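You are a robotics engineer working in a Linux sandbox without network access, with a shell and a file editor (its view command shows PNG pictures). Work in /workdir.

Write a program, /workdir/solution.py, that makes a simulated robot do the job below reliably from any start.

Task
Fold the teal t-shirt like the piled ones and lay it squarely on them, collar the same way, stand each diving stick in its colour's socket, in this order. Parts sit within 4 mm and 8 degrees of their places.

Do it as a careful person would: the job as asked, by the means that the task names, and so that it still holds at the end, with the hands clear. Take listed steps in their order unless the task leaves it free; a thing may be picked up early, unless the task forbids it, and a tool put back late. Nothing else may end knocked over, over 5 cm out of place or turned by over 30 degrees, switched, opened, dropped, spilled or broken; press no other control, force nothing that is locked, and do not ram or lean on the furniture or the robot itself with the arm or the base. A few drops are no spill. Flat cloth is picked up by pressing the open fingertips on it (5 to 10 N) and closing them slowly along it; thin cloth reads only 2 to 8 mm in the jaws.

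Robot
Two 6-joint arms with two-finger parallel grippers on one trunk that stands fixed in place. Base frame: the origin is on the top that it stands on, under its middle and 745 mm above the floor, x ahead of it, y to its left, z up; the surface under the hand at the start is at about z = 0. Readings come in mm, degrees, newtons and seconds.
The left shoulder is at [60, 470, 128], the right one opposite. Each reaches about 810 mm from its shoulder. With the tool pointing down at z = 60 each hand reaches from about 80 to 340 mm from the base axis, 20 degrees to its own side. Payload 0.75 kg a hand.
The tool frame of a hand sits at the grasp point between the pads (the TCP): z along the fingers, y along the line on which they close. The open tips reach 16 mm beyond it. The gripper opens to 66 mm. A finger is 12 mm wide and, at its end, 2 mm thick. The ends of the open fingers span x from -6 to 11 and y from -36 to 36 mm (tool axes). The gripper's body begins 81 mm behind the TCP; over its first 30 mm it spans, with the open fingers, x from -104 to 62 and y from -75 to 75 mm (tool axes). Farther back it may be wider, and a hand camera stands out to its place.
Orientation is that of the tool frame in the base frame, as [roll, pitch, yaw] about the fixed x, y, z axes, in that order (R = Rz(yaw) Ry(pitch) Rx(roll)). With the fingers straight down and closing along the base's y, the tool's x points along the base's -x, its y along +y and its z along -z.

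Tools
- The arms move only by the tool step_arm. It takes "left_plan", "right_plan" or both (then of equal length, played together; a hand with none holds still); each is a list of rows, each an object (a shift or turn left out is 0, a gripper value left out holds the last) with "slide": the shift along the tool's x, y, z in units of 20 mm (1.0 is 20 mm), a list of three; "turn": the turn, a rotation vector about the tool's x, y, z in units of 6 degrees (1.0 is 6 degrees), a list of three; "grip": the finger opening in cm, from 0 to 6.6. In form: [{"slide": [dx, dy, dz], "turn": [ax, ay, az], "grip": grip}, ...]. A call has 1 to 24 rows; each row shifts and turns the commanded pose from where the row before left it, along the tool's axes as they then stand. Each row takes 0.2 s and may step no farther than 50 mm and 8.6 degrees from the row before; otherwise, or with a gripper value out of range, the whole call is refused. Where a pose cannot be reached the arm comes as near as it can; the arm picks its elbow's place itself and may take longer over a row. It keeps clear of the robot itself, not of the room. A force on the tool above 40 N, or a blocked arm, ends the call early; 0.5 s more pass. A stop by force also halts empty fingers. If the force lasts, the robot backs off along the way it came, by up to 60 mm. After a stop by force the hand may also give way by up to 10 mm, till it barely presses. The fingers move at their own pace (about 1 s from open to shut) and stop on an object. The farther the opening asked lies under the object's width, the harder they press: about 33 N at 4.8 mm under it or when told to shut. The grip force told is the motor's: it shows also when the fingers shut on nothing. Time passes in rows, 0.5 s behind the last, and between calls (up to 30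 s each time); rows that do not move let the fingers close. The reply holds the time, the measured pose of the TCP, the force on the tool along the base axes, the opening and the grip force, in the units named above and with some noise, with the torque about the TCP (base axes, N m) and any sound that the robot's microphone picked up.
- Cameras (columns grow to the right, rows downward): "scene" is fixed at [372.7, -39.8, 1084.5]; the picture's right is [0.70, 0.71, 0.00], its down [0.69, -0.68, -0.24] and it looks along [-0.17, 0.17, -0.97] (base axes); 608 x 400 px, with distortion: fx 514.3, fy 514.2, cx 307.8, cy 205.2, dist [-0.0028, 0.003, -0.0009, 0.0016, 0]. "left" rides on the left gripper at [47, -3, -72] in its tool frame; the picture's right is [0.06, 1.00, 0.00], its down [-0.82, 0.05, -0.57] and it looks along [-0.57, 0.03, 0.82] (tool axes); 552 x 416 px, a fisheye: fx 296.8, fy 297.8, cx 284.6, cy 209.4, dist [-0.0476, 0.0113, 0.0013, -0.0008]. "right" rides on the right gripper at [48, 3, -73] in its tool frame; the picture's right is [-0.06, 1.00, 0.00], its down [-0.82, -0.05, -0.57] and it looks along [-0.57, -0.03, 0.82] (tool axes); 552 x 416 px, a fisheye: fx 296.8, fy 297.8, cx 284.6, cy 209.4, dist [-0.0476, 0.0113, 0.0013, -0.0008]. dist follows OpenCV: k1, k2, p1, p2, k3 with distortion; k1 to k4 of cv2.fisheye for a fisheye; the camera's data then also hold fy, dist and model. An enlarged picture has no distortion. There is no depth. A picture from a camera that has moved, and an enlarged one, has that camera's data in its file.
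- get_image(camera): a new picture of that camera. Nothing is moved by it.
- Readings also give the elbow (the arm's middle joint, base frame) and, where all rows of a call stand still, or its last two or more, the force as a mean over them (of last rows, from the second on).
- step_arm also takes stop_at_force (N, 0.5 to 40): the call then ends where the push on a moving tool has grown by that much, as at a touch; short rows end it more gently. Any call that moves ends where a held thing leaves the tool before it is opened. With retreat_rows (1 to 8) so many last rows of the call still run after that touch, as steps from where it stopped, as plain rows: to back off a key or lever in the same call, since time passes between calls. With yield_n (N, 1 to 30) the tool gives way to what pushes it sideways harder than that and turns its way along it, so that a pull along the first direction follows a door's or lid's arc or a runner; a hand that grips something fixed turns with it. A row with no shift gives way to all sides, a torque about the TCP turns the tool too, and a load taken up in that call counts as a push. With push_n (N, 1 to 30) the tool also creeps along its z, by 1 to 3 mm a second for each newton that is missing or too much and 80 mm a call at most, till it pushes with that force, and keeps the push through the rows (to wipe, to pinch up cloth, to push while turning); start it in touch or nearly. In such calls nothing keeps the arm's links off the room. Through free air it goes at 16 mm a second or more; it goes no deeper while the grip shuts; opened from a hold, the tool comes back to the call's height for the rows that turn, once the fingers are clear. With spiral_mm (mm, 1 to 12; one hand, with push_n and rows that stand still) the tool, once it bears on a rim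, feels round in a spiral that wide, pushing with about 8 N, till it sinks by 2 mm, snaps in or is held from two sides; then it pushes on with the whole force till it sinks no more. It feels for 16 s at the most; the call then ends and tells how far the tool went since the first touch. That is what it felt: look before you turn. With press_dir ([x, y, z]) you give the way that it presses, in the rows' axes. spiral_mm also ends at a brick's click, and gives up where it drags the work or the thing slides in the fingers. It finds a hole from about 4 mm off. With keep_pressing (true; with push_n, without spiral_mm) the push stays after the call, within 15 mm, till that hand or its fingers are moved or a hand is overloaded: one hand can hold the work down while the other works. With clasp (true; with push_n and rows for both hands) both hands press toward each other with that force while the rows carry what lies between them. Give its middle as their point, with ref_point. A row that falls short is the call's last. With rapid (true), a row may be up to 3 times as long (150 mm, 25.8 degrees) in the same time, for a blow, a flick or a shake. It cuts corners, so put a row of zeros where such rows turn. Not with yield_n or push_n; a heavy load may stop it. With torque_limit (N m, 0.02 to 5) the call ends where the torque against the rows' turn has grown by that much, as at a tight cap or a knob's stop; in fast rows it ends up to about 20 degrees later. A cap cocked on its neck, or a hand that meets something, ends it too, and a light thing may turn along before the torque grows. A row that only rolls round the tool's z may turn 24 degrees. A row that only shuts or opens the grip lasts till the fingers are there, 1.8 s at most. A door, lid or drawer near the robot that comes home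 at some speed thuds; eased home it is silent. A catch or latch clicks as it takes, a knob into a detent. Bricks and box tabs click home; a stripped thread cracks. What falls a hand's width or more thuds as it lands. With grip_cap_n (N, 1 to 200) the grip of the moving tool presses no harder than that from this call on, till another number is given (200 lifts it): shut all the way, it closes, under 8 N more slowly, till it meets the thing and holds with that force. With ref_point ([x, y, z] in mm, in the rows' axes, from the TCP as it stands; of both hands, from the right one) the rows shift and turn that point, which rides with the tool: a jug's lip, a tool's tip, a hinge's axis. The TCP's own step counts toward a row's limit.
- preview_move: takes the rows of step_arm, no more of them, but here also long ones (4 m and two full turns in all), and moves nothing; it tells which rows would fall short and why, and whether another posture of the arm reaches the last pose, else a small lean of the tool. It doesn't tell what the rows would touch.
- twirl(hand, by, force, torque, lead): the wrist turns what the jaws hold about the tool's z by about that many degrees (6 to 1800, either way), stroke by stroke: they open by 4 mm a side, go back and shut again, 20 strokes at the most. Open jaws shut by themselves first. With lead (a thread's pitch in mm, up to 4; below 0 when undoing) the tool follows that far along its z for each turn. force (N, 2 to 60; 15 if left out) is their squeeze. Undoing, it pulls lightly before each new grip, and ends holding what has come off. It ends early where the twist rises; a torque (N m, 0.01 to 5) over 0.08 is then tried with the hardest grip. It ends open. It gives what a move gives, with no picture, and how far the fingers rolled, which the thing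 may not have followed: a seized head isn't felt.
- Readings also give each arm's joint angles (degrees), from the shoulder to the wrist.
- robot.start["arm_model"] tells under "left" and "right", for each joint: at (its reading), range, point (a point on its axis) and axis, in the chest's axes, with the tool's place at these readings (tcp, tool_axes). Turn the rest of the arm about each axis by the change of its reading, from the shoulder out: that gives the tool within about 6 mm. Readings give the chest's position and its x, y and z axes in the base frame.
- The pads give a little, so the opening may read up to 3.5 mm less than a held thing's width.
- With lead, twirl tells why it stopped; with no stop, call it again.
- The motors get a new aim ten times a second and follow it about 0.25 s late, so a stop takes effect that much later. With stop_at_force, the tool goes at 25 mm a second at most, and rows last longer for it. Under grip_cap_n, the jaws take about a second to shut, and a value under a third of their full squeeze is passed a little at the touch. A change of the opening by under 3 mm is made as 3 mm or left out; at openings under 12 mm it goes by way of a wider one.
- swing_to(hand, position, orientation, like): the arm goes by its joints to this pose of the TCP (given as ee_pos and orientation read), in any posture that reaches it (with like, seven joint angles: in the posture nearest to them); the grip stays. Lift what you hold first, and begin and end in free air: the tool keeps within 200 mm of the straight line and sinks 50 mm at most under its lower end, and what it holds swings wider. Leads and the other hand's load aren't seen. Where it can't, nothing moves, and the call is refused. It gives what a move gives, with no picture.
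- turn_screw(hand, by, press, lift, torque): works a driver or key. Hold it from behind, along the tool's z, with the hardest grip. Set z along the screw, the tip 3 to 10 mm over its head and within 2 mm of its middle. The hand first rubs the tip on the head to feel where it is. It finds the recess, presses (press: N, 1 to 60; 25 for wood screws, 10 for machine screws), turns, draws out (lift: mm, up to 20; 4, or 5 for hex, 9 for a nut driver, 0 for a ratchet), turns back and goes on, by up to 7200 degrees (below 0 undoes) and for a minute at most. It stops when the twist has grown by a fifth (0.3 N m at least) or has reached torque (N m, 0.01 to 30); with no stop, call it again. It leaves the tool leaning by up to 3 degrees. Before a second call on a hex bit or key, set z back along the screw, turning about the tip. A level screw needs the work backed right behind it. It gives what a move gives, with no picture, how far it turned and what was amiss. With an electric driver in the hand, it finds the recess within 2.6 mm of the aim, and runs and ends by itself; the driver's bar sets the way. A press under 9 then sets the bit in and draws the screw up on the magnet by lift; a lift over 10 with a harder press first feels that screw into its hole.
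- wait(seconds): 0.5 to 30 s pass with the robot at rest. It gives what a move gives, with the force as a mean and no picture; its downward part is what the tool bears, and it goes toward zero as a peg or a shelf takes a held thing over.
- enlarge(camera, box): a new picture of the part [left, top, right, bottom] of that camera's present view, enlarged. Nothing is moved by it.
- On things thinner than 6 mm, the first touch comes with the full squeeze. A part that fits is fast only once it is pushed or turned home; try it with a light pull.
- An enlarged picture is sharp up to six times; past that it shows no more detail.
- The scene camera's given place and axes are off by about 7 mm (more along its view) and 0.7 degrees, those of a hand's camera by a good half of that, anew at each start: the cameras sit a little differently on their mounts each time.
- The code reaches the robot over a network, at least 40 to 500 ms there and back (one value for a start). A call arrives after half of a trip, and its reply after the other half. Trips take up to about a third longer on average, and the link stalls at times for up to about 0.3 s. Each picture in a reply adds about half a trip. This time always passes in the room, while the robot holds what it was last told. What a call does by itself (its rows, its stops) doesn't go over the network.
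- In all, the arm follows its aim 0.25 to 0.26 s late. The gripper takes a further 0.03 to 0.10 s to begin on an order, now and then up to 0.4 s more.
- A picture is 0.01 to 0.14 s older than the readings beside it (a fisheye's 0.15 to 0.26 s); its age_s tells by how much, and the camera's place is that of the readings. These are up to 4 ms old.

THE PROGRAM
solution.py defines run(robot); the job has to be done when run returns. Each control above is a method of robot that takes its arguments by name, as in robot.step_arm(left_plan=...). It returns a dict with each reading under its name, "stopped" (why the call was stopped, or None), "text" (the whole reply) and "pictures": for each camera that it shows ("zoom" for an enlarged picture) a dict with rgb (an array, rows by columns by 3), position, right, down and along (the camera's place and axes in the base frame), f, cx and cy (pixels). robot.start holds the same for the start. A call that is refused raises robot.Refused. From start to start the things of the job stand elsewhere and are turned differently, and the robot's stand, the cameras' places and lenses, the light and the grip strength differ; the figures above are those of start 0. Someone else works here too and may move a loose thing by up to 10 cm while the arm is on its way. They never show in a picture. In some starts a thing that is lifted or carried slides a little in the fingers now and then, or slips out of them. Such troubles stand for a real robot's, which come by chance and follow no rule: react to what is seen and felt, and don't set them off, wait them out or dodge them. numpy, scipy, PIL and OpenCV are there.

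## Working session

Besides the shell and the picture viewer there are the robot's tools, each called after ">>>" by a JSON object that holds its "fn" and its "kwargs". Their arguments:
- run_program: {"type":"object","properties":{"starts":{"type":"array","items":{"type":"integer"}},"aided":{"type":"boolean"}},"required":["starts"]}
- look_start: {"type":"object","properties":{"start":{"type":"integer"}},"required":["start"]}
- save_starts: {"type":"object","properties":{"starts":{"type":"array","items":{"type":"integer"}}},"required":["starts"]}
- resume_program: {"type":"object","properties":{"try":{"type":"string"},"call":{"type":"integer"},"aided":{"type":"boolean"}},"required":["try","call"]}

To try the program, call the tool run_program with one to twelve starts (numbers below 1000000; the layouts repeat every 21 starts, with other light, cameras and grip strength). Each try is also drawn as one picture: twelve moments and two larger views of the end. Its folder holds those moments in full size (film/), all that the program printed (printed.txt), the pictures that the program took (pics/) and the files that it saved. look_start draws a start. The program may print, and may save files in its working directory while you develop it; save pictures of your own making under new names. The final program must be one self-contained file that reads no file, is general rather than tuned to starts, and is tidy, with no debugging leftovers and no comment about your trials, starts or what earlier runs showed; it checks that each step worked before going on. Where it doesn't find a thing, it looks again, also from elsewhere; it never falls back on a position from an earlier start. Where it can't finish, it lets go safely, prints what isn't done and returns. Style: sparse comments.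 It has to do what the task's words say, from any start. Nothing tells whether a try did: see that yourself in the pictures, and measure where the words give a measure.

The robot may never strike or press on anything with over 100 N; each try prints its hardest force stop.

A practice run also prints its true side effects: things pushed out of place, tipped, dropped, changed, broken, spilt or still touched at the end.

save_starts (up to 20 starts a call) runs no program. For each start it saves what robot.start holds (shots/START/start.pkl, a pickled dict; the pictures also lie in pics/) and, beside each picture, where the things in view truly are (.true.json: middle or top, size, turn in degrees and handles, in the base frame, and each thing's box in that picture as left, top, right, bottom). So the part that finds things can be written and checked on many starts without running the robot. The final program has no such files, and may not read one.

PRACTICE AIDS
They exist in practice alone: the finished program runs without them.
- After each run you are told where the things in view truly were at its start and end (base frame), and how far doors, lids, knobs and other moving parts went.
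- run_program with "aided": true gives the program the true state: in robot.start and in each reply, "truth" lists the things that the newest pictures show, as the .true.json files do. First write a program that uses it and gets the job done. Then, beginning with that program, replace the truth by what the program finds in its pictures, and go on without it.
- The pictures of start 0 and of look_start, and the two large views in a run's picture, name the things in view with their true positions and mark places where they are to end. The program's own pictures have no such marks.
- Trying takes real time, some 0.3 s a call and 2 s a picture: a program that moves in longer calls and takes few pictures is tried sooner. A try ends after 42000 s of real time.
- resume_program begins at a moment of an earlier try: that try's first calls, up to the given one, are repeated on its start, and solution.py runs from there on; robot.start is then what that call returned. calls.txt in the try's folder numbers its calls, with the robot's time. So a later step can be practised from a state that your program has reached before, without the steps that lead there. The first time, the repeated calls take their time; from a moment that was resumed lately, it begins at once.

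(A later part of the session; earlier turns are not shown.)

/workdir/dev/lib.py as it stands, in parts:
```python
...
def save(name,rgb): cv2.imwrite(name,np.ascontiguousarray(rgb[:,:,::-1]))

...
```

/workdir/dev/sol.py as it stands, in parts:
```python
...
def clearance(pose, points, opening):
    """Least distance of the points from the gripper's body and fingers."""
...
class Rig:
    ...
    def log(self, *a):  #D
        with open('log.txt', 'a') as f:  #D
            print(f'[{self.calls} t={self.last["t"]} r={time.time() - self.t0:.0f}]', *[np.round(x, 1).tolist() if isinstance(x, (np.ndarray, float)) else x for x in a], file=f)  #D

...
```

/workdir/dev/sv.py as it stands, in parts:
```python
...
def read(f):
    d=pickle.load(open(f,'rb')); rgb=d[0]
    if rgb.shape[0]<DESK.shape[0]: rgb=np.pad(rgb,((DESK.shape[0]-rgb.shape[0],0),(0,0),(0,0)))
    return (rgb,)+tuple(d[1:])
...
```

View /tmp/a.png

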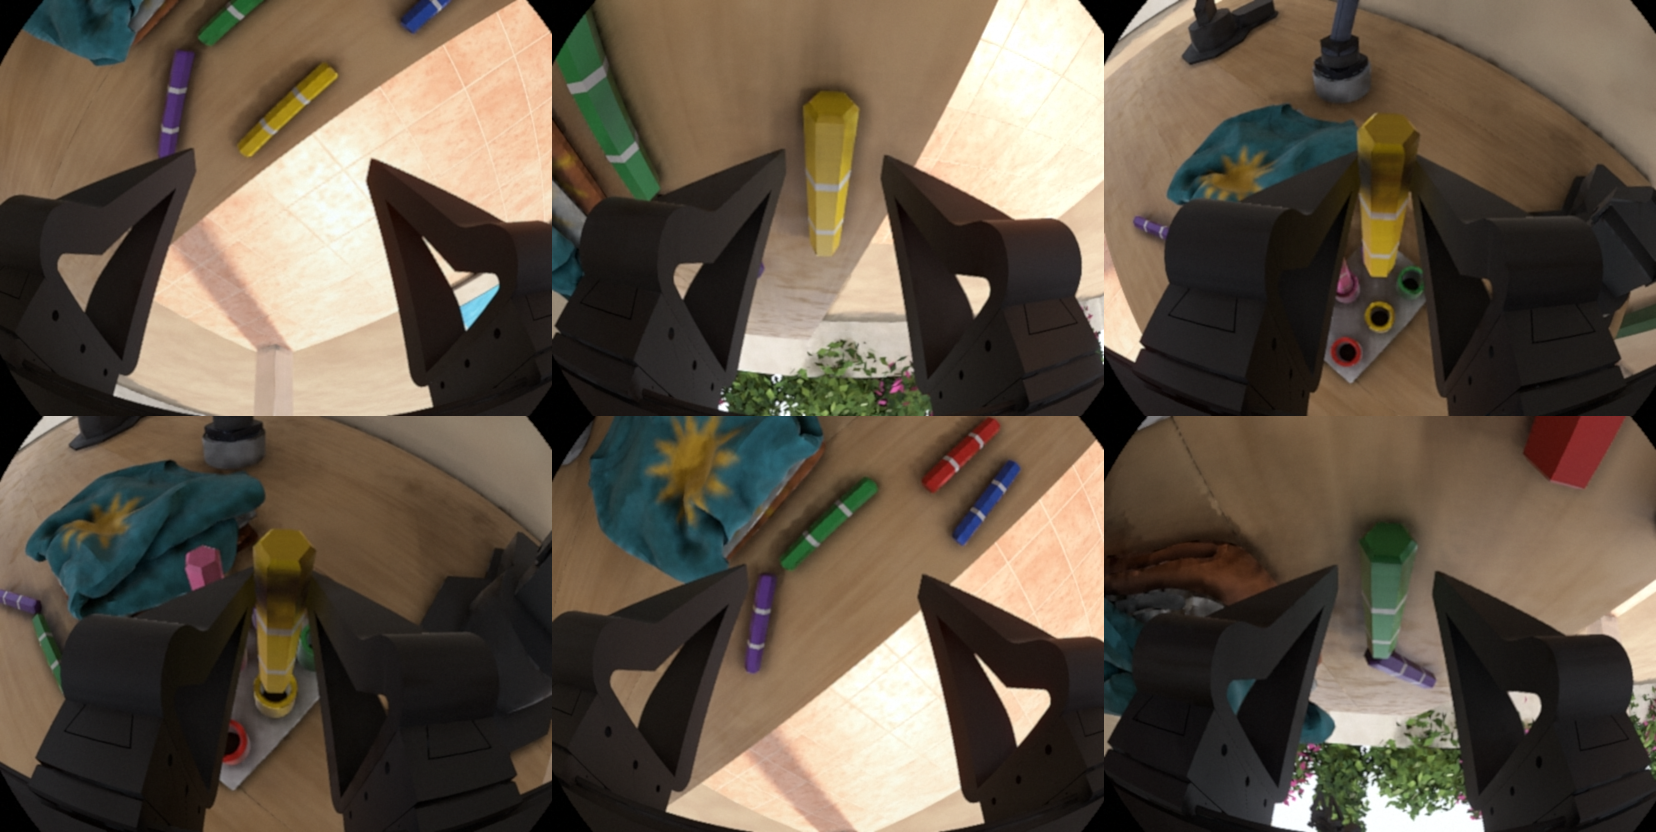

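```bash
cd /workdir; python - <<'E'
from PIL import Image
import glob,os
d='runs/024_start213/pics/'
fs=sorted(glob.glob(d+'*_left.png'),key=lambda f:int(os.path.basename(f).split('_')[0]))
sel=[f for f in fs if 658<=int(os.path.basename(f).split('_')[0])<=760]
print([os.path.basename(f) for f in sel])
sel=sel[3:15]
im=Image.new('RGB',(400*4,300*3))
for i,f in enumerate(sel): im.paste(Image.open(f).crop((150,140,400,400)).resize((400,300)),(400*(i%4),300*(i//4)))
im.save('/tmp/a.png')
E
grep -n "spiral" runs/024_start213/calls.txt | head -3 | cut -c1-300; sed -n 690,700p runs/024_start213/calls.txt | cut -c1-250
```

```text
['658_left.png', '660_left.png', '663_left.png', '669_left.png', '671_left.png', '674_left.png', '684_left.png', '687_left.png', '696_left.png', '701_left.png', '711_left.png', '716_left.png', '728_left.png', '730_left.png', '740_left.png', '742_left.png', '747_left.png', '756_left.png', '758_left.png']
690 1330.8 s step_arm
691 1333.1 s step_arm
692 1334.2 s step_arm
693 1335.6 s step_arm
694 1336.7 s step_arm
695 1336.9 s get_image
696 1338.2 s step_arm
697 1338.3 s get_image
698 1339.8 s step_arm
699 1340.7 s step_arm
700 1340.9 s get_image
```

View /tmp/a.png

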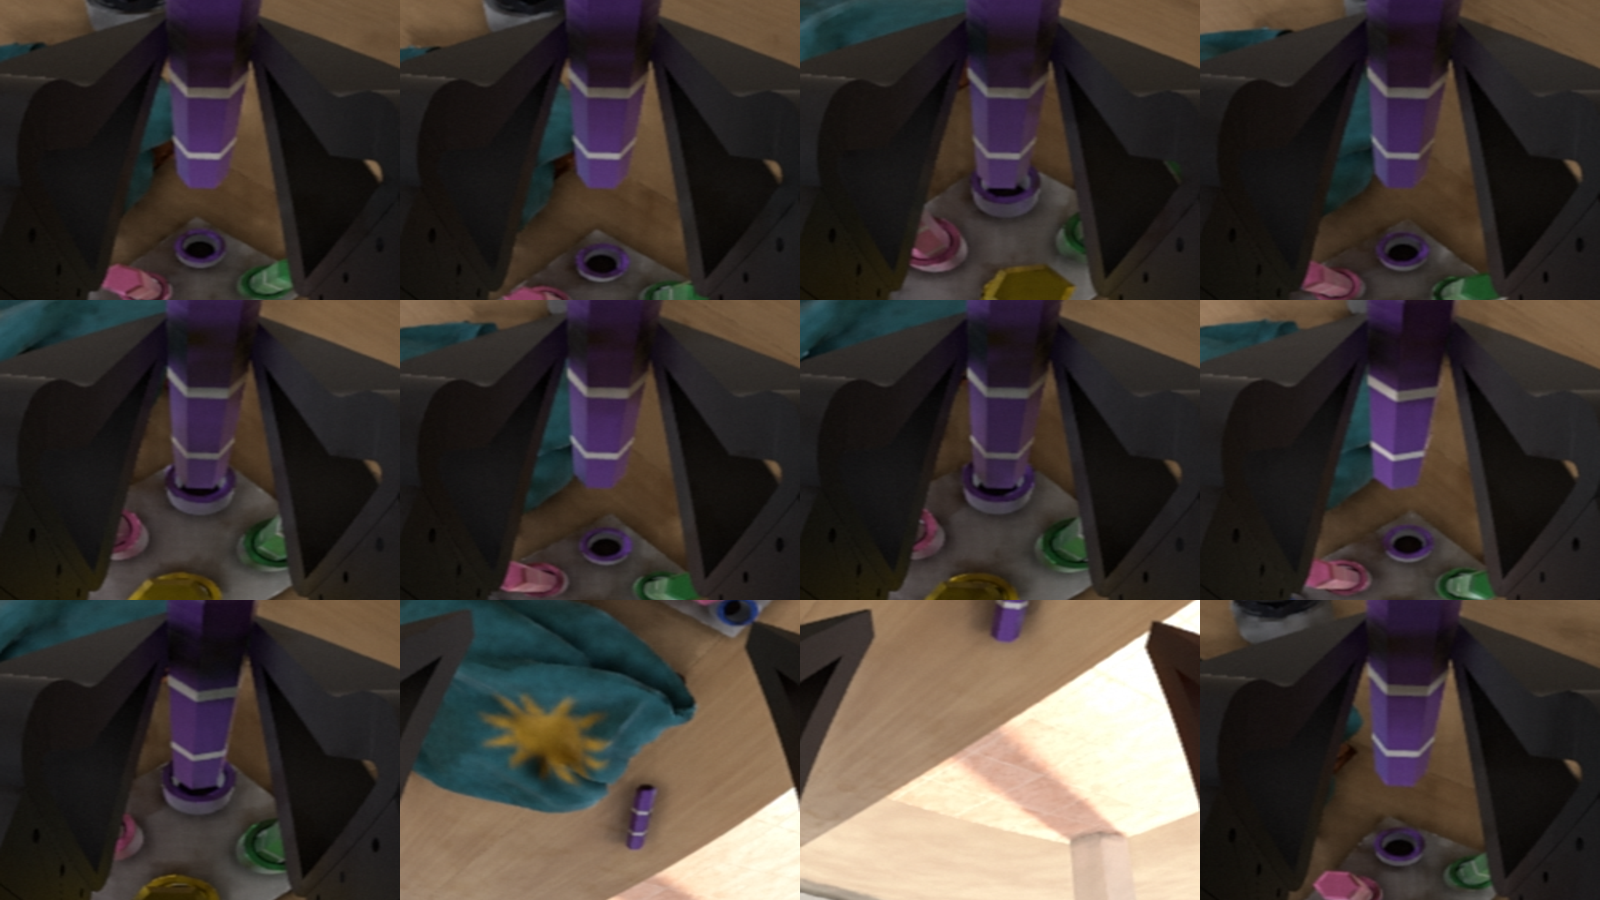

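```bash
cd /workdir
python - <<'E'
import glob,re,os
for d in sorted(glob.glob('runs/01[5-8]_*')+glob.glob('runs/02[1-4]_*')):
    try: L=open(d+'/log.txt').read().split('\n')
    except: continue
    fr={int(re.search(r'_(\d+)s',f).group(1)):f for f in glob.glob(d+'/film/*s.png') if re.search(r'_(\d+)s',f)}
    for i,l in enumerate(L):
        if 'TRANSFER' in l:
            ts=[(float(re.search(r't=([\d.]+)',m).group(1)),m) for m in L[i:i+40] if re.search(r't=([\d.]+)',m)]
            shut=[t for t,m in ts if ' shut' in m]
            car=[t for t,m in ts if 'carried' in m]
            if len(car)>=2:
                for t,f in fr.items():
                    if car[0]-5<t<car[1]+0.5: print(f, car[:2])
E
grep -h " lane " runs/024_*/log.txt | cut -c1-170; grep -h "TRANSFER" runs/024_*/log.txt | cut -c1-120
```

```text
runs/015_start89/film/08_351s.png [352.6, 355.7]
runs/018_start126/film/08_330s.png [326.1, 329.7]
runs/022_start176/film/10_360s.png [355.9, 363.4]
runs/023_start202/film/09_813s.png [816.6, 820.9]
[43 t=71.5 r=295] lane [160.0, -310.0] 21.0 edge 562.0 [61, 43, 32, 47, 13, 3, 51, 43, 16, 45, 99, 46]
[43 t=76.3 r=301] lane [170.0, -350.0] 18.0 edge 562.0 [21, -9, -9, -12, -4, -11, 47, -22, 39, 44, 126, 63]
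[43 t=74.5 r=310] lane [110.0, -200.0] 0.0 edge 508.0 [173, 82, 104, 29, -18, -7, 108, 33, -19, 50, 58, 45]
[43 t=70.5 r=296] lane [110.0, -170.0] 0.0 edge 560.0 [202, 109, 134, 53, 38, 45, 160, 36, 62, 54, 33, 45]
[43 t=75.4 r=314] lane [130.0, -190.0] 0.0 edge 566.0 [180, 83, 112, 25, 18, 31, 146, 21, 35, 44, 38, 65]
[43 t=86.9 r=327] lane [170.0, -340.0] 21.0 edge 564.0 [30, 12, 1, 16, 11, -5, 43, -14, 26, 39, 119, 56]
[43 t=66.2 r=268] lane [170.0, -340.0] 21.0 edge 572.0 [30, 12, 1, 16, 11, 3, 51, -18, 7, 18, 119, 56]
[45 t=68.3 r=279] lane [150.0, -250.0] 21.0 edge 576.0 [160, 140, 93, 100, 42, 27, 75, 70, 49, 58, 53, 36]
[43 t=71.4 r=299] lane [170.0, -320.0] 18.0 edge 564.0 [50, 19, -18, 12, 12, -9, 49, -25, -2, 47, 102, 63]
[45 t=70.9 r=284] lane [120.0, -180.0] 0.0 edge 568.0 [229, 96, 161, 39, 27, 43, 158, 25, 36, 38, 36, 55]
[46 t=74.9 r=319] lane [90.0, -160.0] 0.0 edge 508.0 [215, 165, 184, 73, 47, 13, 128, 100, 145, 90, 36, 25]
[46 t=71.1 r=301] lane [90.0, -160.0] 0.0 edge 528.0 [253, 165, 184, 73, 47, 33, 148, 139, 208, 95, 36, 25]
[155 t=268.7 r=5131] TRANSFER size 218.5 169.4 angle -8.0
[321 t=568.3 r=9497] TRANSFER size 209.8 224.1 angle 3.1
[208 t=380.1 r=6365] TRANSFER size 213.7 217.9 angle -3.0
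[335 t=596.6 r=9615] TRANSFER size 213.5 180.2 angle -0.2
[159 t=276.2 r=5289] TRANSFER size 226.3 191.0 angle 1.7
[329 t=579.6 r=9557] TRANSFER size 210.3 188.6 angle 0.9
[160 t=290.1 r=5665] TRANSFER size 211.9 178.1 angle -5.1
[184 t=380.6 r=6890] TRANSFER size 208.7 175.7 angle 2.9
[210 t=344.4 r=6822] TRANSFER size 245.1 217.1 angle -8.2
[159 t=257.0 r=4854] TRANSFER size 212.0 177.6 angle -0.1
[373 t=629.1 r=9908] TRANSFER size 210.4 166.0 angle -7.0
[201 t=348.8 r=7122] TRANSFER size 206.9 219.5 angle -1.9
[164 t=281.4 r=5694] TRANSFER size 208.6 160.5 angle -3.9
[164 t=284.5 r=5432] TRANSFER size 216.8 189.4 angle 4.0
[322 t=581.4 r=9491] TRANSFER size 218.9 191.0 angle -2.3
[157 t=270.1 r=5117] TRANSFER size 216.6 179.1 angle 3.1
```

```bash
cd /workdir; sed -n '/def lay_on_pile/,/def run/p' dev/src_016/e_shirt.py | head -70; sed -n '/def fold_half/,/def lay_on_pile/p' dev/src_016/e_shirt.py | head -50
```

```text
    def lay_on_pile(self, angle, way, bias=(0, 0)):
        """Hang the folded shirt from its collar's end, the near (-1) or far (1) one, and lay it on the pile."""
        frame, _, width = squared(self.shirt.outline, angle)
        extent = frame.local(self.shirt.outline)[:, 0]
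        THICK_PINCH = V['over']  #D
        length, fold, depth = np.ptp(extent), extent.max() if way < 0 else extent.min(), THICK_PINCH / 2 - 3
        self.rig.log('TRANSFER', 'size', length, width, 'angle', frame.angle - angle, 'bias', vec(bias))  #D
        if abs(length - PILE_LENGTH) > 50 or abs(width - PILE_WIDTH) > 50:
            raise Upset("the folded shirt is out of shape")
        grips, s, w = self.end_grips(frame, way, depth)
        free = np.abs(s - fold) - THICK_PINCH / 2
        onto = Frame(self.pile.place((PILE_LENGTH + length) / 2 + bias[0], bias[1]), self.pile.angle)
        self.rig.log('  grips', s, w, 'free', free)  #D
        top = PILE_TOP + free + 40
        lifting = [both(frame, s - way * back, w, z) for back, z in ((35, self.shirt.height + 70), (80, self.shirt.height + 160), (100, top))]
        laying = [both(onto, 12 * (1 - f) - free * f, w, PILE_TOP + 28 - V['low'] + (free - 28) * z)
                  for f, z in ((0, 1.0), (0.2, 0.76), (0.5, 0.48), (0.8, 0.2), (1, 0))]
        self.hands.transport(self.shirt, grips, [lifting + [both(onto, 15, w, top)], laying], THICK_PINCH, depth, 30, way > 0)
        self.look_at_pile()

    def turn_onto_pile(self, body):
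        rig = self.rig
        self.draw_nearer(body, -V['half'], 75)
        rig.move(right=park(rig, "right"))
        self.pile = self.hands.pile = find_pile(rig, self.pile.place(PILE_LENGTH / 2, 0))
        rig.move(left=(vec(250, 330, 280), aim(-40, 90), 66))
        self.lay_on_pile(body.angle, -V['half'])

    def judge(self):
        """Whether the shirt on the pile is well folded, whether it lies squarely, and how far its middle is off."""
        shirt, size = self.shirt, vec(PILE_LENGTH, PILE_WIDTH)
        frame = squared(shirt.outline, self.pile.angle)[0]
        own, placed = frame.local(shirt.outline), self.pile.local(shirt.outline) - (PILE_LENGTH / 2, 0)
        overhang = np.r_[placed.max(0), -placed.min(0)] - np.tile(size / 2, 2)
        collar = find_collar(shirt, 75, 4.0, Frame(frame.origin, frame.angle + 180), 45, 20)
        self.rig.log('RESULT', 'size', np.ptp(own, axis=0), 'overhang far,left,near,right', overhang, 'angle', frame.angle - self.pile.angle, 'collar', collar and frame.local(collar.origin), find_collar.best, 'face', face_up(shirt))  #D
        self.rig.log('   TRUE', self.rig.truth.get('teal t-shirt'), self.rig.truth.get('folded white t-shirt'))  #D
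        for swing, slant in ((-50, 55), (0, 62)): look_at(self.rig, 'left', at(self.pile.place(115, 0), 55), 270, swing, slant, lowest=110); self.rig.log('oblique')  #D
        self.rig.move(left=(vec(250, 330, 280), aim(-40, 90), 66))  #D
        neat = face_up(shirt) and (np.abs(np.ptp(own, axis=0) - size) < 27).all()
        square = overhang.max() < 15 and overhang.min() > -20 and abs(wrap(frame.angle - self.pile.angle)) < 6
        return neat, square, (placed.max(0) + placed.min(0)) / 2

    def square_up(self):
        """Lay the shirt on the pile anew until it lies squarely; tells whether it is done."""
        bias = vec(0, 0)
        for tries_left in (2, 1, 0):
            neat, square, off = self.judge()
            if not neat or square or not tries_left:
                return neat and square
            if time.time() - self.rig.t0 > 4500: raise Trouble('dev time')  #D
            bias = np.clip(bias - 0.7 * off, -25, 25)
            self.lay_on_pile(self.pile.angle, -1, bias)

    def run(self):
    def fold_half(self, body):
        way, opening = V['half'], THIN_PINCH + 4
        self.draw_nearer(body, way, 10)
        grips, s, w = self.end_grips(body, way, opening / 2 - 2)
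        root = s - way * opening / 2
        run, shift = 2 * (CREASE - root), self.end_grips(body, -way, opening / 2)[2].mean() - w.mean()
        self.rig.log('HALF', s, w, 'to', root + run, 'shift', shift)  #D
        arc = [both(body, root + run * f, w + shift * f, 32 - V['low'] + abs(run.mean()) * z)
               for f, z in ((0.08, 0.12), (0.28, 0.31), (0.5, 0.38), (0.72, 0.31), (0.92, 0.13), (1, 0))]
        self.hands.transport(self.shirt, grips, [arc], opening, opening / 2 - 2, 35, True)
        self.look([body.place(CREASE - way * 110, 0)])
        return body

    def lay_on_pile(self, angle, way, bias=(0, 0)):
```

```bash
cd /workdir; python - <<'E'
from PIL import Image
fs=['runs/015_start89/film/08_351s.png','runs/018_start126/film/08_330s.png','runs/022_start176/film/10_360s.png','runs/023_start202/film/09_813s.png']
im=Image.new('RGB',(1400,920))
for i,f in enumerate(fs):
    a=Image.open(f); print(a.size); im.paste(a.resize((700,460)),(700*(i%2),460*(i//2)))
im.save('/tmp/a.png')
E
grep -h "TRANSFER\|variant\|VARIANT" runs/016_*/log.txt | cut -c1-140 | head -40; cat dev/top.py | head -40
```

```text
(640, 400)
(640, 400)
(640, 400)
(640, 400)
[155 t=282.1 r=3249] TRANSFER size 223.3 174.6 angle 3.5 bias [0.0, 0.0]
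[167 t=343.9 r=4312] TRANSFER size 222.6 195.2 angle 8.0 bias [0.0, 0.0]
[195 t=403.4 r=4985] TRANSFER size 243.6 228.5 angle -0.5 bias [0.0, 0.0]
[157 t=353.6 r=4151] TRANSFER size 207.2 191.2 angle 8.0 bias [0.0, 0.0]
[187 t=416.9 r=5366] TRANSFER size 206.4 188.2 angle -5.0 bias [0.0, 0.0]
[170 t=294.8 r=3749] TRANSFER size 219.6 188.7 angle -10.0 bias [0.0, 0.0]
[186 t=301.1 r=3804] TRANSFER size 228.4 220.7 angle 4.5 bias [0.0, 0.0]
[177 t=314.9 r=3809] TRANSFER size 224.8 195.9 angle 3.5 bias [0.0, 0.0]
[161 t=275.9 r=3373] TRANSFER size 224.6 203.3 angle -9.0 bias [0.0, 0.0]
[159 t=320.4 r=3664] TRANSFER size 219.6 181.4 angle -4.5 bias [0.0, 0.0]
"""top.py OUT RUN[:starts].. : every judged result in the pile's frame, with measures"""
import sys,glob,re,pickle,ast; sys.path.insert(0,'/workdir/dev')
from sol import *
def results(run):
    for d in sorted(glob.glob(f'/workdir/runs/{run}_start*')):
        L=open(d+'/log.txt').read().splitlines(); n=0
        for l in L:
            m=re.search(r'\] pile (\[.*?\]) (\S+) (\S+)',l)
            if m: c,a,ln=vec(ast.literal_eval(m[1])),float(m[2]),float(m[3]); pile=Frame(c+bearing(a)*(ln/2+5-PILE_LENGTH),a)
            if '] survey' in l: f=f'{d}/s{int(l[1:].split()[0]):03d}.pkl'
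            if '] RESULT' in l:
                rgb,o,t,z=pickle.load(open(f,'rb')); n+=1
                yield d.split('start')[-1]+'abcdefgh'[n-1],pile,Blob(o,rgb.astype(np.float32),np.ones(DESK.shape,bool)),t
def picture(pile,b,text):
    g=np.stack(np.meshgrid(np.arange(-35,265,1.),np.arange(-150,150,1.),indexing='ij'),-1)
    px=((pile.origin+g@pile.axes-DESK.low)/2).astype(np.float32)
    im=cv2.remap(b.rgb,px[...,::-1].copy(),None,cv2.INTER_CUBIC).clip(0,255).astype(np.uint8)[...,::-1].copy()
    cv2.rectangle(im,(150-94,35),(150+94,35+229),(0,0,255),1)
    for i,s in enumerate(text): cv2.putText(im,s,(2,13+i*270//max(1,len(text)-1)),0,0.5,(0,0,255) if i==0 else (0,0,0),2 if i==0 else 1)
    return im
if __name__=='__main__':
    ims=[]
    for run in sys.argv[2:]:
        for k,pile,b,t in results(run): ims.append(picture(pile,b,[k]))
    ims+=[ims[0]*0]*(-len(ims)%6)
    cv2.imwrite(sys.argv[1],np.vstack([np.hstack(ims[i:i+6]) for i in range(0,len(ims),6)]))
```

View /tmp/a.png

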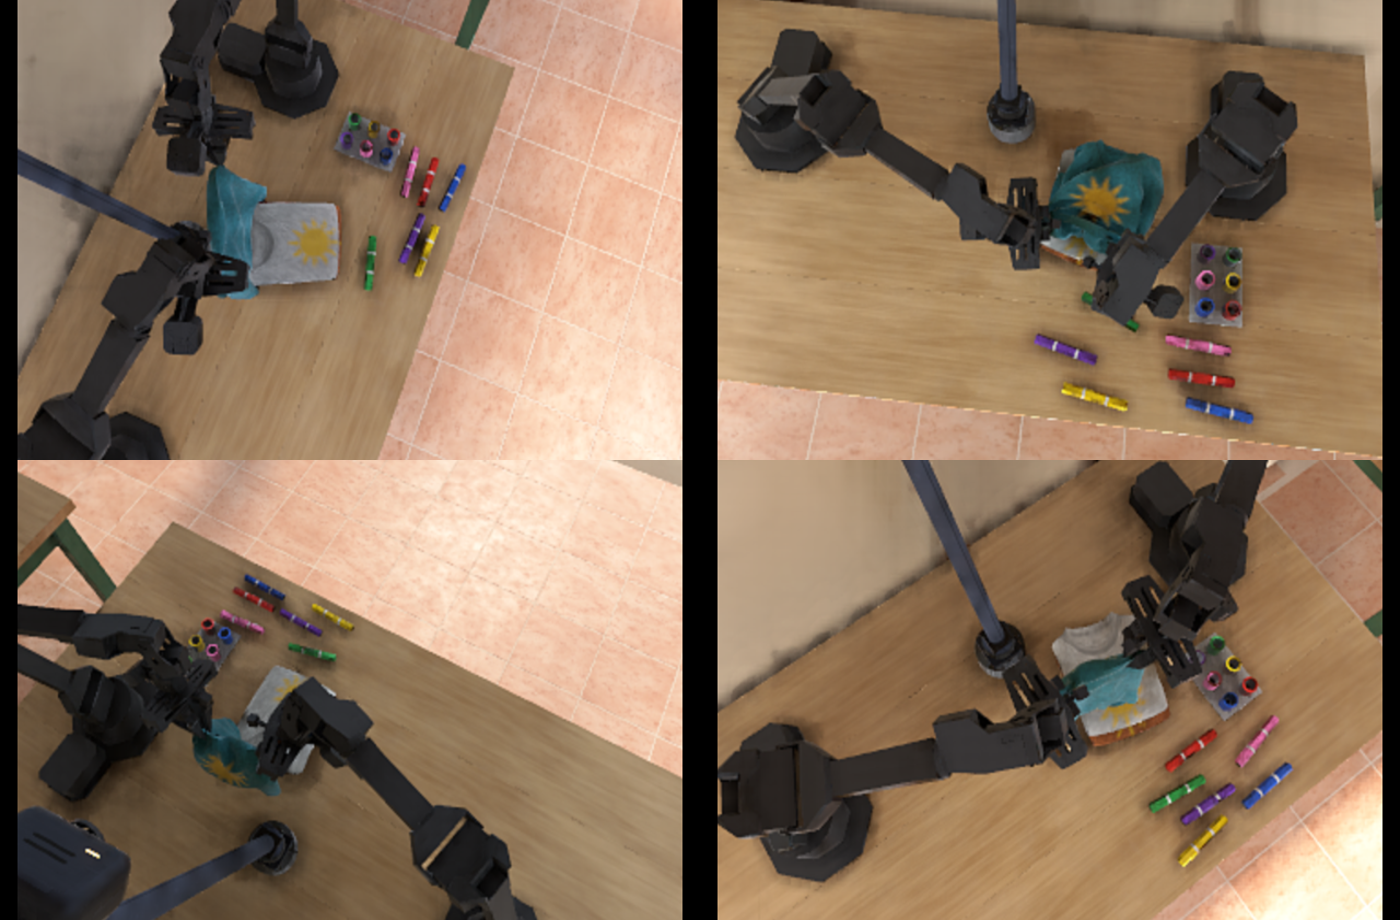

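```bash
cd /workdir; grep -n "VARIANTS\|^V = \|V = " dev/src_016/*.py | cut -c1-260; for d in runs/016_*; do echo "== $d $(grep -m1 -o "{'.*half.*}" $d/log.txt | cut -c1-150)"; grep -A14 "TRANSFER" $d/log.txt | grep -E "shut|carried|UPSET|RESULT" | sed -E 's/F\[[^]]*\]//g; s/t=[0-9.]+ r=[0-9]+//' | cut -c1-130 | head -6; done; cd dev; python top.py /tmp/a.png 016 2>&1 | tail -3
```

```text
dev/src_016/d_cloth.py:9:V = dict(trail=40, comb=35, low=8, first=(70, 70), line=(72, 72), ahead=(0, 0), half=-1, over=42)  #D
dev/src_016/z_main.py:16:    V.update(VARIANTS.get(int(os.getcwd().split('start')[-1]) % 21, {})); rig.log(V)  #D
dev/src_016/z_main.py:34:VARIANTS = {k: dict(half=h, comb=c, first=f, line=l, ahead=a, over=o) for k, (h, c, f, l, a, o) in {  #D
== runs/016_start105 {'trail': 40, 'comb': 35, 'low': 8, 'first': (40, 100), 'line': (70, 72), 'ahead': (0, 25), 'half': -1, 'over': 42}
[161 ] shut l:[497, -91, 1]  w3.2 g3.1 
[162 ] shut r:[508, -196, 4]  w3.8 g6.8 
[164 ] carried l:[311, 220, 258]  w1.7 g24.7 r:[281, 103, 242]  w2.0 g2.9 
[165 ] carried l:[121, 259, 65]  w1.7 g25.4 r:[107, 142, 61]  w2.0 g3.0 
[171 ] RESULT size [304.9, 207.8] overhang far,left,near,right [78.4, -3.5, -43.2, 61.5] angle -17.5 collar [-8.7, 1.2] 3.0505986 
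== runs/016_start108 {'trail': 40, 'comb': 35, 'low': 8, 'first': (100, 40), 'line': (72, 70), 'ahead': (25, 0), 'half': 1, 'over': 42}
== runs/016_start109 {'trail': 40, 'comb': 0, 'low': 8, 'first': (70, 70), 'line': (70, 70), 'ahead': (25, 25), 'half': -1, 'over': 42}
[173 ] shut l:[505, -119, 8]  w3.0 g3.6 
[174 ] shut r:[491, -223, 5]  w3.5 g6.8 
[175 ] carried l:[329, 170, 255]  w0.8 g21.1 r:[333, 60, 235]  w3.5 g6.2 
[182 ] UPSET the shirt slipped out of the fingers
[201 ] shut l:[439, -62, 5]  w4.3 g21.0 
[202 ] shut r:[462, -179, 10]  w6.8 g7.8 
== runs/016_start110 {'trail': 40, 'comb': 35, 'low': 8, 'first': (70, 70), 'line': (70, 70), 'ahead': (0, 0), 'half': 1, 'over': 42}
[163 ] shut l:[120, -233, 5]  w0.0 g28.2 
[164 ] shut r:[178, -307, 9]  w6.6 g19.2 
[168 ] shut l:[121, -227, 5]  w0.0 g24.6 
[172 ] shut l:[129, -223, 10]  w0.0 g24.6 
[176 ] UPSET the fingers did not take the cloth
[193 ] shut l:[143, -206, 2]  w4.2 g7.8 
== runs/016_start112 {'trail': 40, 'comb': 35, 'low': 8, 'first': (0, 70), 'line': (62, 72), 'ahead': (25, 25), 'half': 1, 'over': 34}
[176 ] shut l:[144, -160, 4]  w5.2 g7.2 
[177 ] shut r:[107, -270, 14]  w3.5 g14.2 
[179 ] carried l:[166, -123, 77]  w4.3 g4.9 r:[147, -232, 28]  w2.6 g26.0 
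[180 ] carried l:[198, 145, 61]  w4.3 g5.5 r:[170, 16, 59]  w2.6 g26.4 
[189 ] RESULT size [207.3, 332.5] overhang far,left,near,right [-2.8, 8.4, -18.0, 147.2] angle 20.0 collar None 5.0049124 face Fal
== runs/016_start115 {'trail': 40, 'comb': 35, 'low': 8, 'first': (70, 0), 'line': (72, 62), 'ahead': (25, 25), 'half': -1, 'over': 34}
[192 ] shut l:[486, -94, 9]  w1.9 g19.6 
[193 ] shut r:[550, -194, 1]  w7.4 g3.8 
[194 ] carried l:[338, 40, 248]  w1.9 g19.5 r:[383, -71, 254]  w2.6 g23.4 
[195 ] carried l:[163, -39, 77]  w1.9 g19.4 r:[218, -151, 59]  w2.6 g23.6 
[204 ] RESULT size [367.7, 183.5] overhang far,left,near,right [118.8, -2.3, -30.2, 120.1] angle -30.0 collar [19.9, -33.2] 3.8520
== runs/016_start116 {'trail': 40, 'comb': 0, 'low': 8, 'first': (100, 40), 'line': (72, 70), 'ahead': (0, 25), 'half': 1, 'over': 42}
== runs/016_start117 {'trail': 40, 'comb': 35, 'low': 8, 'first': (40, 100), 'line': (70, 72), 'ahead': (25, 0), 'half': -1, 'over': 42}
== runs/016_start118 {'trail': 40, 'comb': 35, 'low': 8, 'first': (70, 70), 'line': (74, 74), 'ahead': (0, 0), 'half': -1, 'over': 34}
[183 ] shut l:[505, -103, 10]  w2.7 g13.6 
[184 ] shut r:[509, -204, 3]  w6.3 g6.3 
[185 ] carried l:[333, 162, 260]  w2.4 g12.4 r:[304, 53, 235]  w2.7 g33.7 
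[186 ] carried l:[129, 198, 69]  w2.4 g12.8 r:[126, 87, 74]  w2.7 g33.3 
[193 ] RESULT size [206.5, 229.3] overhang far,left,near,right [6.9, 23.7, -29.0, 17.2] angle -1.0 collar [-12.8, -9.6] 3.1867666 
== runs/016_start119 {'trail': 40, 'comb': 35, 'low': 8, 'first': (70, 70), 'line': (74, 74), 'ahead': (25, 25), 'half': 1, 'over': 34}
[167 ] shut l:[126, -118, 6]  w4.5 g8.6 
[168 ] shut r:[102, -220, 4]  w33.3 g0.0 
[169 ] shut again r:[105, -219, 3]  w4.2 g9.0 
[171 ] carried l:[383, 152, 257]  w3.8 g6.8 r:[390, 44, 258]  w3.8 g7.8 
[172 ] carried l:[187, 140, 71]  w3.8 g6.6 r:[194, 27, 49]  w3.8 g7.9 
== runs/016_start122 {'trail': 40, 'comb': 35, 'low': 8, 'first': (130, 0), 'line': (74, 62), 'ahead': (0, 40), 'half': 1, 'over': 42}
== runs/016_start125 {'trail': 40, 'comb': 35, 'low': 8, 'first': (0, 130), 'line': (62, 74), 'ahead': (40, 0), 'half': -1, 'over': 42}
[165 ] shut l:[494, -101, 3]  w3.8 g7.6 
[166 ] shut r:[486, -190, 9]  w3.8 g8.3 
[168 ] carried l:[308, 299, 254]  w2.7 g4.8 r:[316, 189, 240]  w3.5 g6.3 
[169 ] carried l:[118, 280, 64]  w3.0 g5.3 r:[136, 175, 63]  w3.2 g5.6 
[176 ] RESULT size [215.5, 192.5] overhang far,left,near,right [26.1, 15.2, -40.8, -7.2] angle 6.5 collar None 6.297945 face False
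```

```bash
cd /workdir/dev; python top.py /tmp/a.png 024 023 2>&1 | tail -3; grep -h -A1 "RESULT" ../runs/024_start221/log.txt | cut -c1-900 | head -2; python t_tr.py 023 024 2>&1 | cut -c1-200
```

```text
[188 t=306.5 r=5837] RESULT size [223.6, 175.6] overhang far,left,near,right [12.3, -3.1, -11.5, 1.8] angle 6.5 shape l,w,fill,collar,turn,sun,crease [24.6, 61.1, 67.6, 25.2, 51.5, 40.0, 32.3] place [94.3, 52.1, 81.2] 1.8294626
[188 t=306.5 r=5837]    TRUE {'name': 'teal t-shirt', 'centre': [268.0, 159.0, 59.0], 'corners': [[133.0, 127.0, 60.0], [235.0, 28.0, 49.0], [391.0, 145.0, 71.0], [288.0, 278.0, 57.0]], 'top_z': 86.0, 'own_corners': [[214.0, 65.0, 54.0], [195.0, 117.0, 59.0], [215.0, 201.0, 59.0], [234.0, 210.0, 57.0]], 'lies_open': 0.25, 'neck': [187.0, 80.0, 43.0]} {'name': 'folded white t-shirt', 'centre': [240.0, 145.0, 31.0], 'size': [189.0, 229.0, 21.0], 'yaw': 123.0, 'tilt': 0, 'foot_top_z': [21.0, 42.0]}
023/189 62 68 -35 50 35 0 66 | table 218.2 173.9 | w [60, -62] 0 ['7.6', '6.7'] | res [238, 205] [10, 12, -3, 13] hem [[-62, -75], [-31, 53]] [52, 45] neck [-94, -3]
023/189 68 68 -20 50 35 0 66 | table 213.5 160.8 | w [58, -56] 0 ['6.7', '7.1'] | res [234, 174] [10, -17, 4, 8] hem [[-60, -98], [-72, 21]] [51, 47] neck [-96, -17]
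023/191 68 74 -20 50 35 0 66 | table 215.8 191.0 | w [62, -64] 0 ['3.0', '7.6'] | res [242, 251] [7, 45, 22, 11] hem [[-53, -87], [-80, 108]] [48, 12] neck [-101, -63]
023/194 68 74 -35 50 35 0 66 | table 216.0 169.8 | w [61, -57] 0 ['6.5', '8.6'] | res [221, 169] [17, -6, -7, 11] hem [[-41, -69], [-77, -1]] [55, 50] neck [-87, -17]
023/198 62 80 0 50 35 0 66 | table 220.4 212.1 | w [59, -65] 0 ['5.2', '5.6'] | res [235, 244] [-4, 42, 16, 13] hem [[-85, -87], [-50, 125]] [43, 25] neck [-122, -7]
023/202 68 74 -35 50 35 0 66 | table 215.4 182.6 | w [61, -64] 0 ['7.2', '7.4'] | res [229, 212] [11, 12, -12, 14] hem [[-68, -79], [-65, 71]] [53, 46] neck [-84, 2]
023/202 62 74 -20 50 35 0 66 | table 218.5 172.4 | w [59, -60] 0 ['7.2', '7.7'] | res [236, 189] [4, -7, 4, 7] hem [[-52, -47], [-55, 49]] [50, 53] neck [-104, -6]
023/204 68 68 -20 50 35 0 66 | table 231.0 169.8 | w [56, -56] 0 ['8.4', '7.2'] | res [253, 194] [24, -9, 3, 19] hem [[140, 36], [-76, 53]] [2, 45] neck [-98, -22]
023/204 62 80 -35 50 35 0 66 | table 228.5 180.4 | w [60, -55] 0 ['8.4', '6.5'] | res [247, 211] [15, 4, 8, 12] hem [[-28, -76], [-41, 24]] [43, 43] neck [-111, 6]
023/205 62 68 -35 50 35 0 66 | table 209.6 163.3 | w [61, -56] 0 ['6.2', '9.0'] | res [232, 187] [8, -11, 0, 11] hem [[-32, -138], [-94, 39]] [2, 47] neck [-93, -34]
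023/208 68 80 -20 50 35 0 66 | table 216.0 194.5 | w [63, -69] 0 ['7.2', '7.5'] | res [222, 196] [2, 0, -3, 10] hem [[-66, -89], [-75, 31]] [43, 52] neck [-95, -18]
023/208 68 74 -20 50 35 0 66 | table 218.1 215.3 | w [63, -61] 0 ['7.0', '9.0'] | res [234, 262] [0, 60, 3, 12] hem [[-63, -48], [-19, 112]] [50, 24] neck [-106, -15]
024/211  | table 218.5 169.4 | w [64, -51] 0 ['7.0', '7.7'] | res [234, 188] [12, -5, 3, 9] hem [[-47, -70], [-55, 32]] [45, 47] neck [-94, 4]
024/211  | table 209.8 224.1 | w [61, -62] 0 ['7.7', '6.2'] | res [227, 260] [8, 74, 1, 6] hem [[-58, -26], [-56, 97]] [56, 38] neck [-100, 3]
024/212  | table 213.7 217.9 | w [60, -66] 0 ['6.8', '4.2'] | res [234, 218] [23, 27, -8, 14] hem [[-67, -60], [4, 109]] [51, 44] neck [-113, 22]
024/213  | table 213.5 180.2 | w [63, -60] 0 ['6.3', '7.0'] | res [234, 237] [10, 30, 5, 21] hem [[-81, -65], [-51, 93]] [46, 45] neck [-99, -3]
024/214  | table 226.3 191.0 | w [62, -62] 0 ['6.8', '7.0'] | res [242, 247] [14, 26, -4, 30] hem [[-64, -84], [-31, 97]] [46, 30] neck [-97, 6]
024/214  | table 210.3 188.6 | w [64, -62] 0 ['6.8', '5.1'] | res [228, 226] [5, 37, -7, 11] hem [[-73, -35], [-55, 105]] [43, 26] neck [-100, 5]
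024/217  | table 211.9 178.1 | w [65, -59] 0 ['6.6', '7.3'] | res [239, 227] [7, 8, 0, 29] hem [[-61, -119], [-69, 51]] [25, 46] neck [-92, -11]
024/219  | table 208.7 175.7 | w [60, -64] 0 ['10.3', '8.2'] | res [220, 215] [8, 29, -20, -3] hem [[-87, -86], [-82, 102]] [58, 37] neck [-77, -14]
024/220  | table 245.1 217.1 | w [63, -55] 0 ['7.6', '7.6'] | res [234, 227] [22, 66, 4, -17] hem [[-90, 49], [-8, 146]] [44, 8] neck [-113, 60]
024/221  | table 212.0 177.6 | w [64, -62] 0 ['7.0', '8.4'] | res [224, 176] [12, -3, -12, 2] hem [[-66, -53], [-53, 1]] [54, 59] neck [-80, -25]
024/221  | table 210.4 166.0 | w [61, -54] 0 ['7.4', '7.4'] | res [218, 183] [1, -7, -11, 0] hem [[-41, -37], [-62, 62]] [47, 43] neck [-82, 75]
024/222  | table 206.9 219.5 | w [53, -66] 0 ['6.6', '7.5'] | res [224, 238] [2, 20, 2, 36] hem [[-85, -95], [-99, 90]] [40, 15] neck [-104, -59]
024/224  | table 208.6 160.5 | w [58, -55] 0 ['3.8', '7.3'] | res [236, 244] [12, 24, 6, 35] hem [[-85, -69], [-83, 113]] [46, 39] neck [-88, -85]
024/227  | table 216.8 189.4 | w [67, -68] 0 ['6.8', '7.5'] | res [236, 191] [19, -6, -1, 14] hem [[-35, -75], [-70, 35]] [60, 51] neck [-80, -29]
024/227  | table 218.9 191.0 | w [68, -61] 0 ['7.8', '6.8'] | res [225, 196] [10, 6, -14, 1] hem [[-65, -62], [-39, 79]] [43, 44] neck [-89, 7]
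024/230  | table 216.6 179.1 | w [63, -60] 0 ['7.2', '6.8'] | res [219, 211] [20, 0, -10, 19] hem [[-57, -98], [-88, 49]] [47, 50] neck [-81, -17]
```

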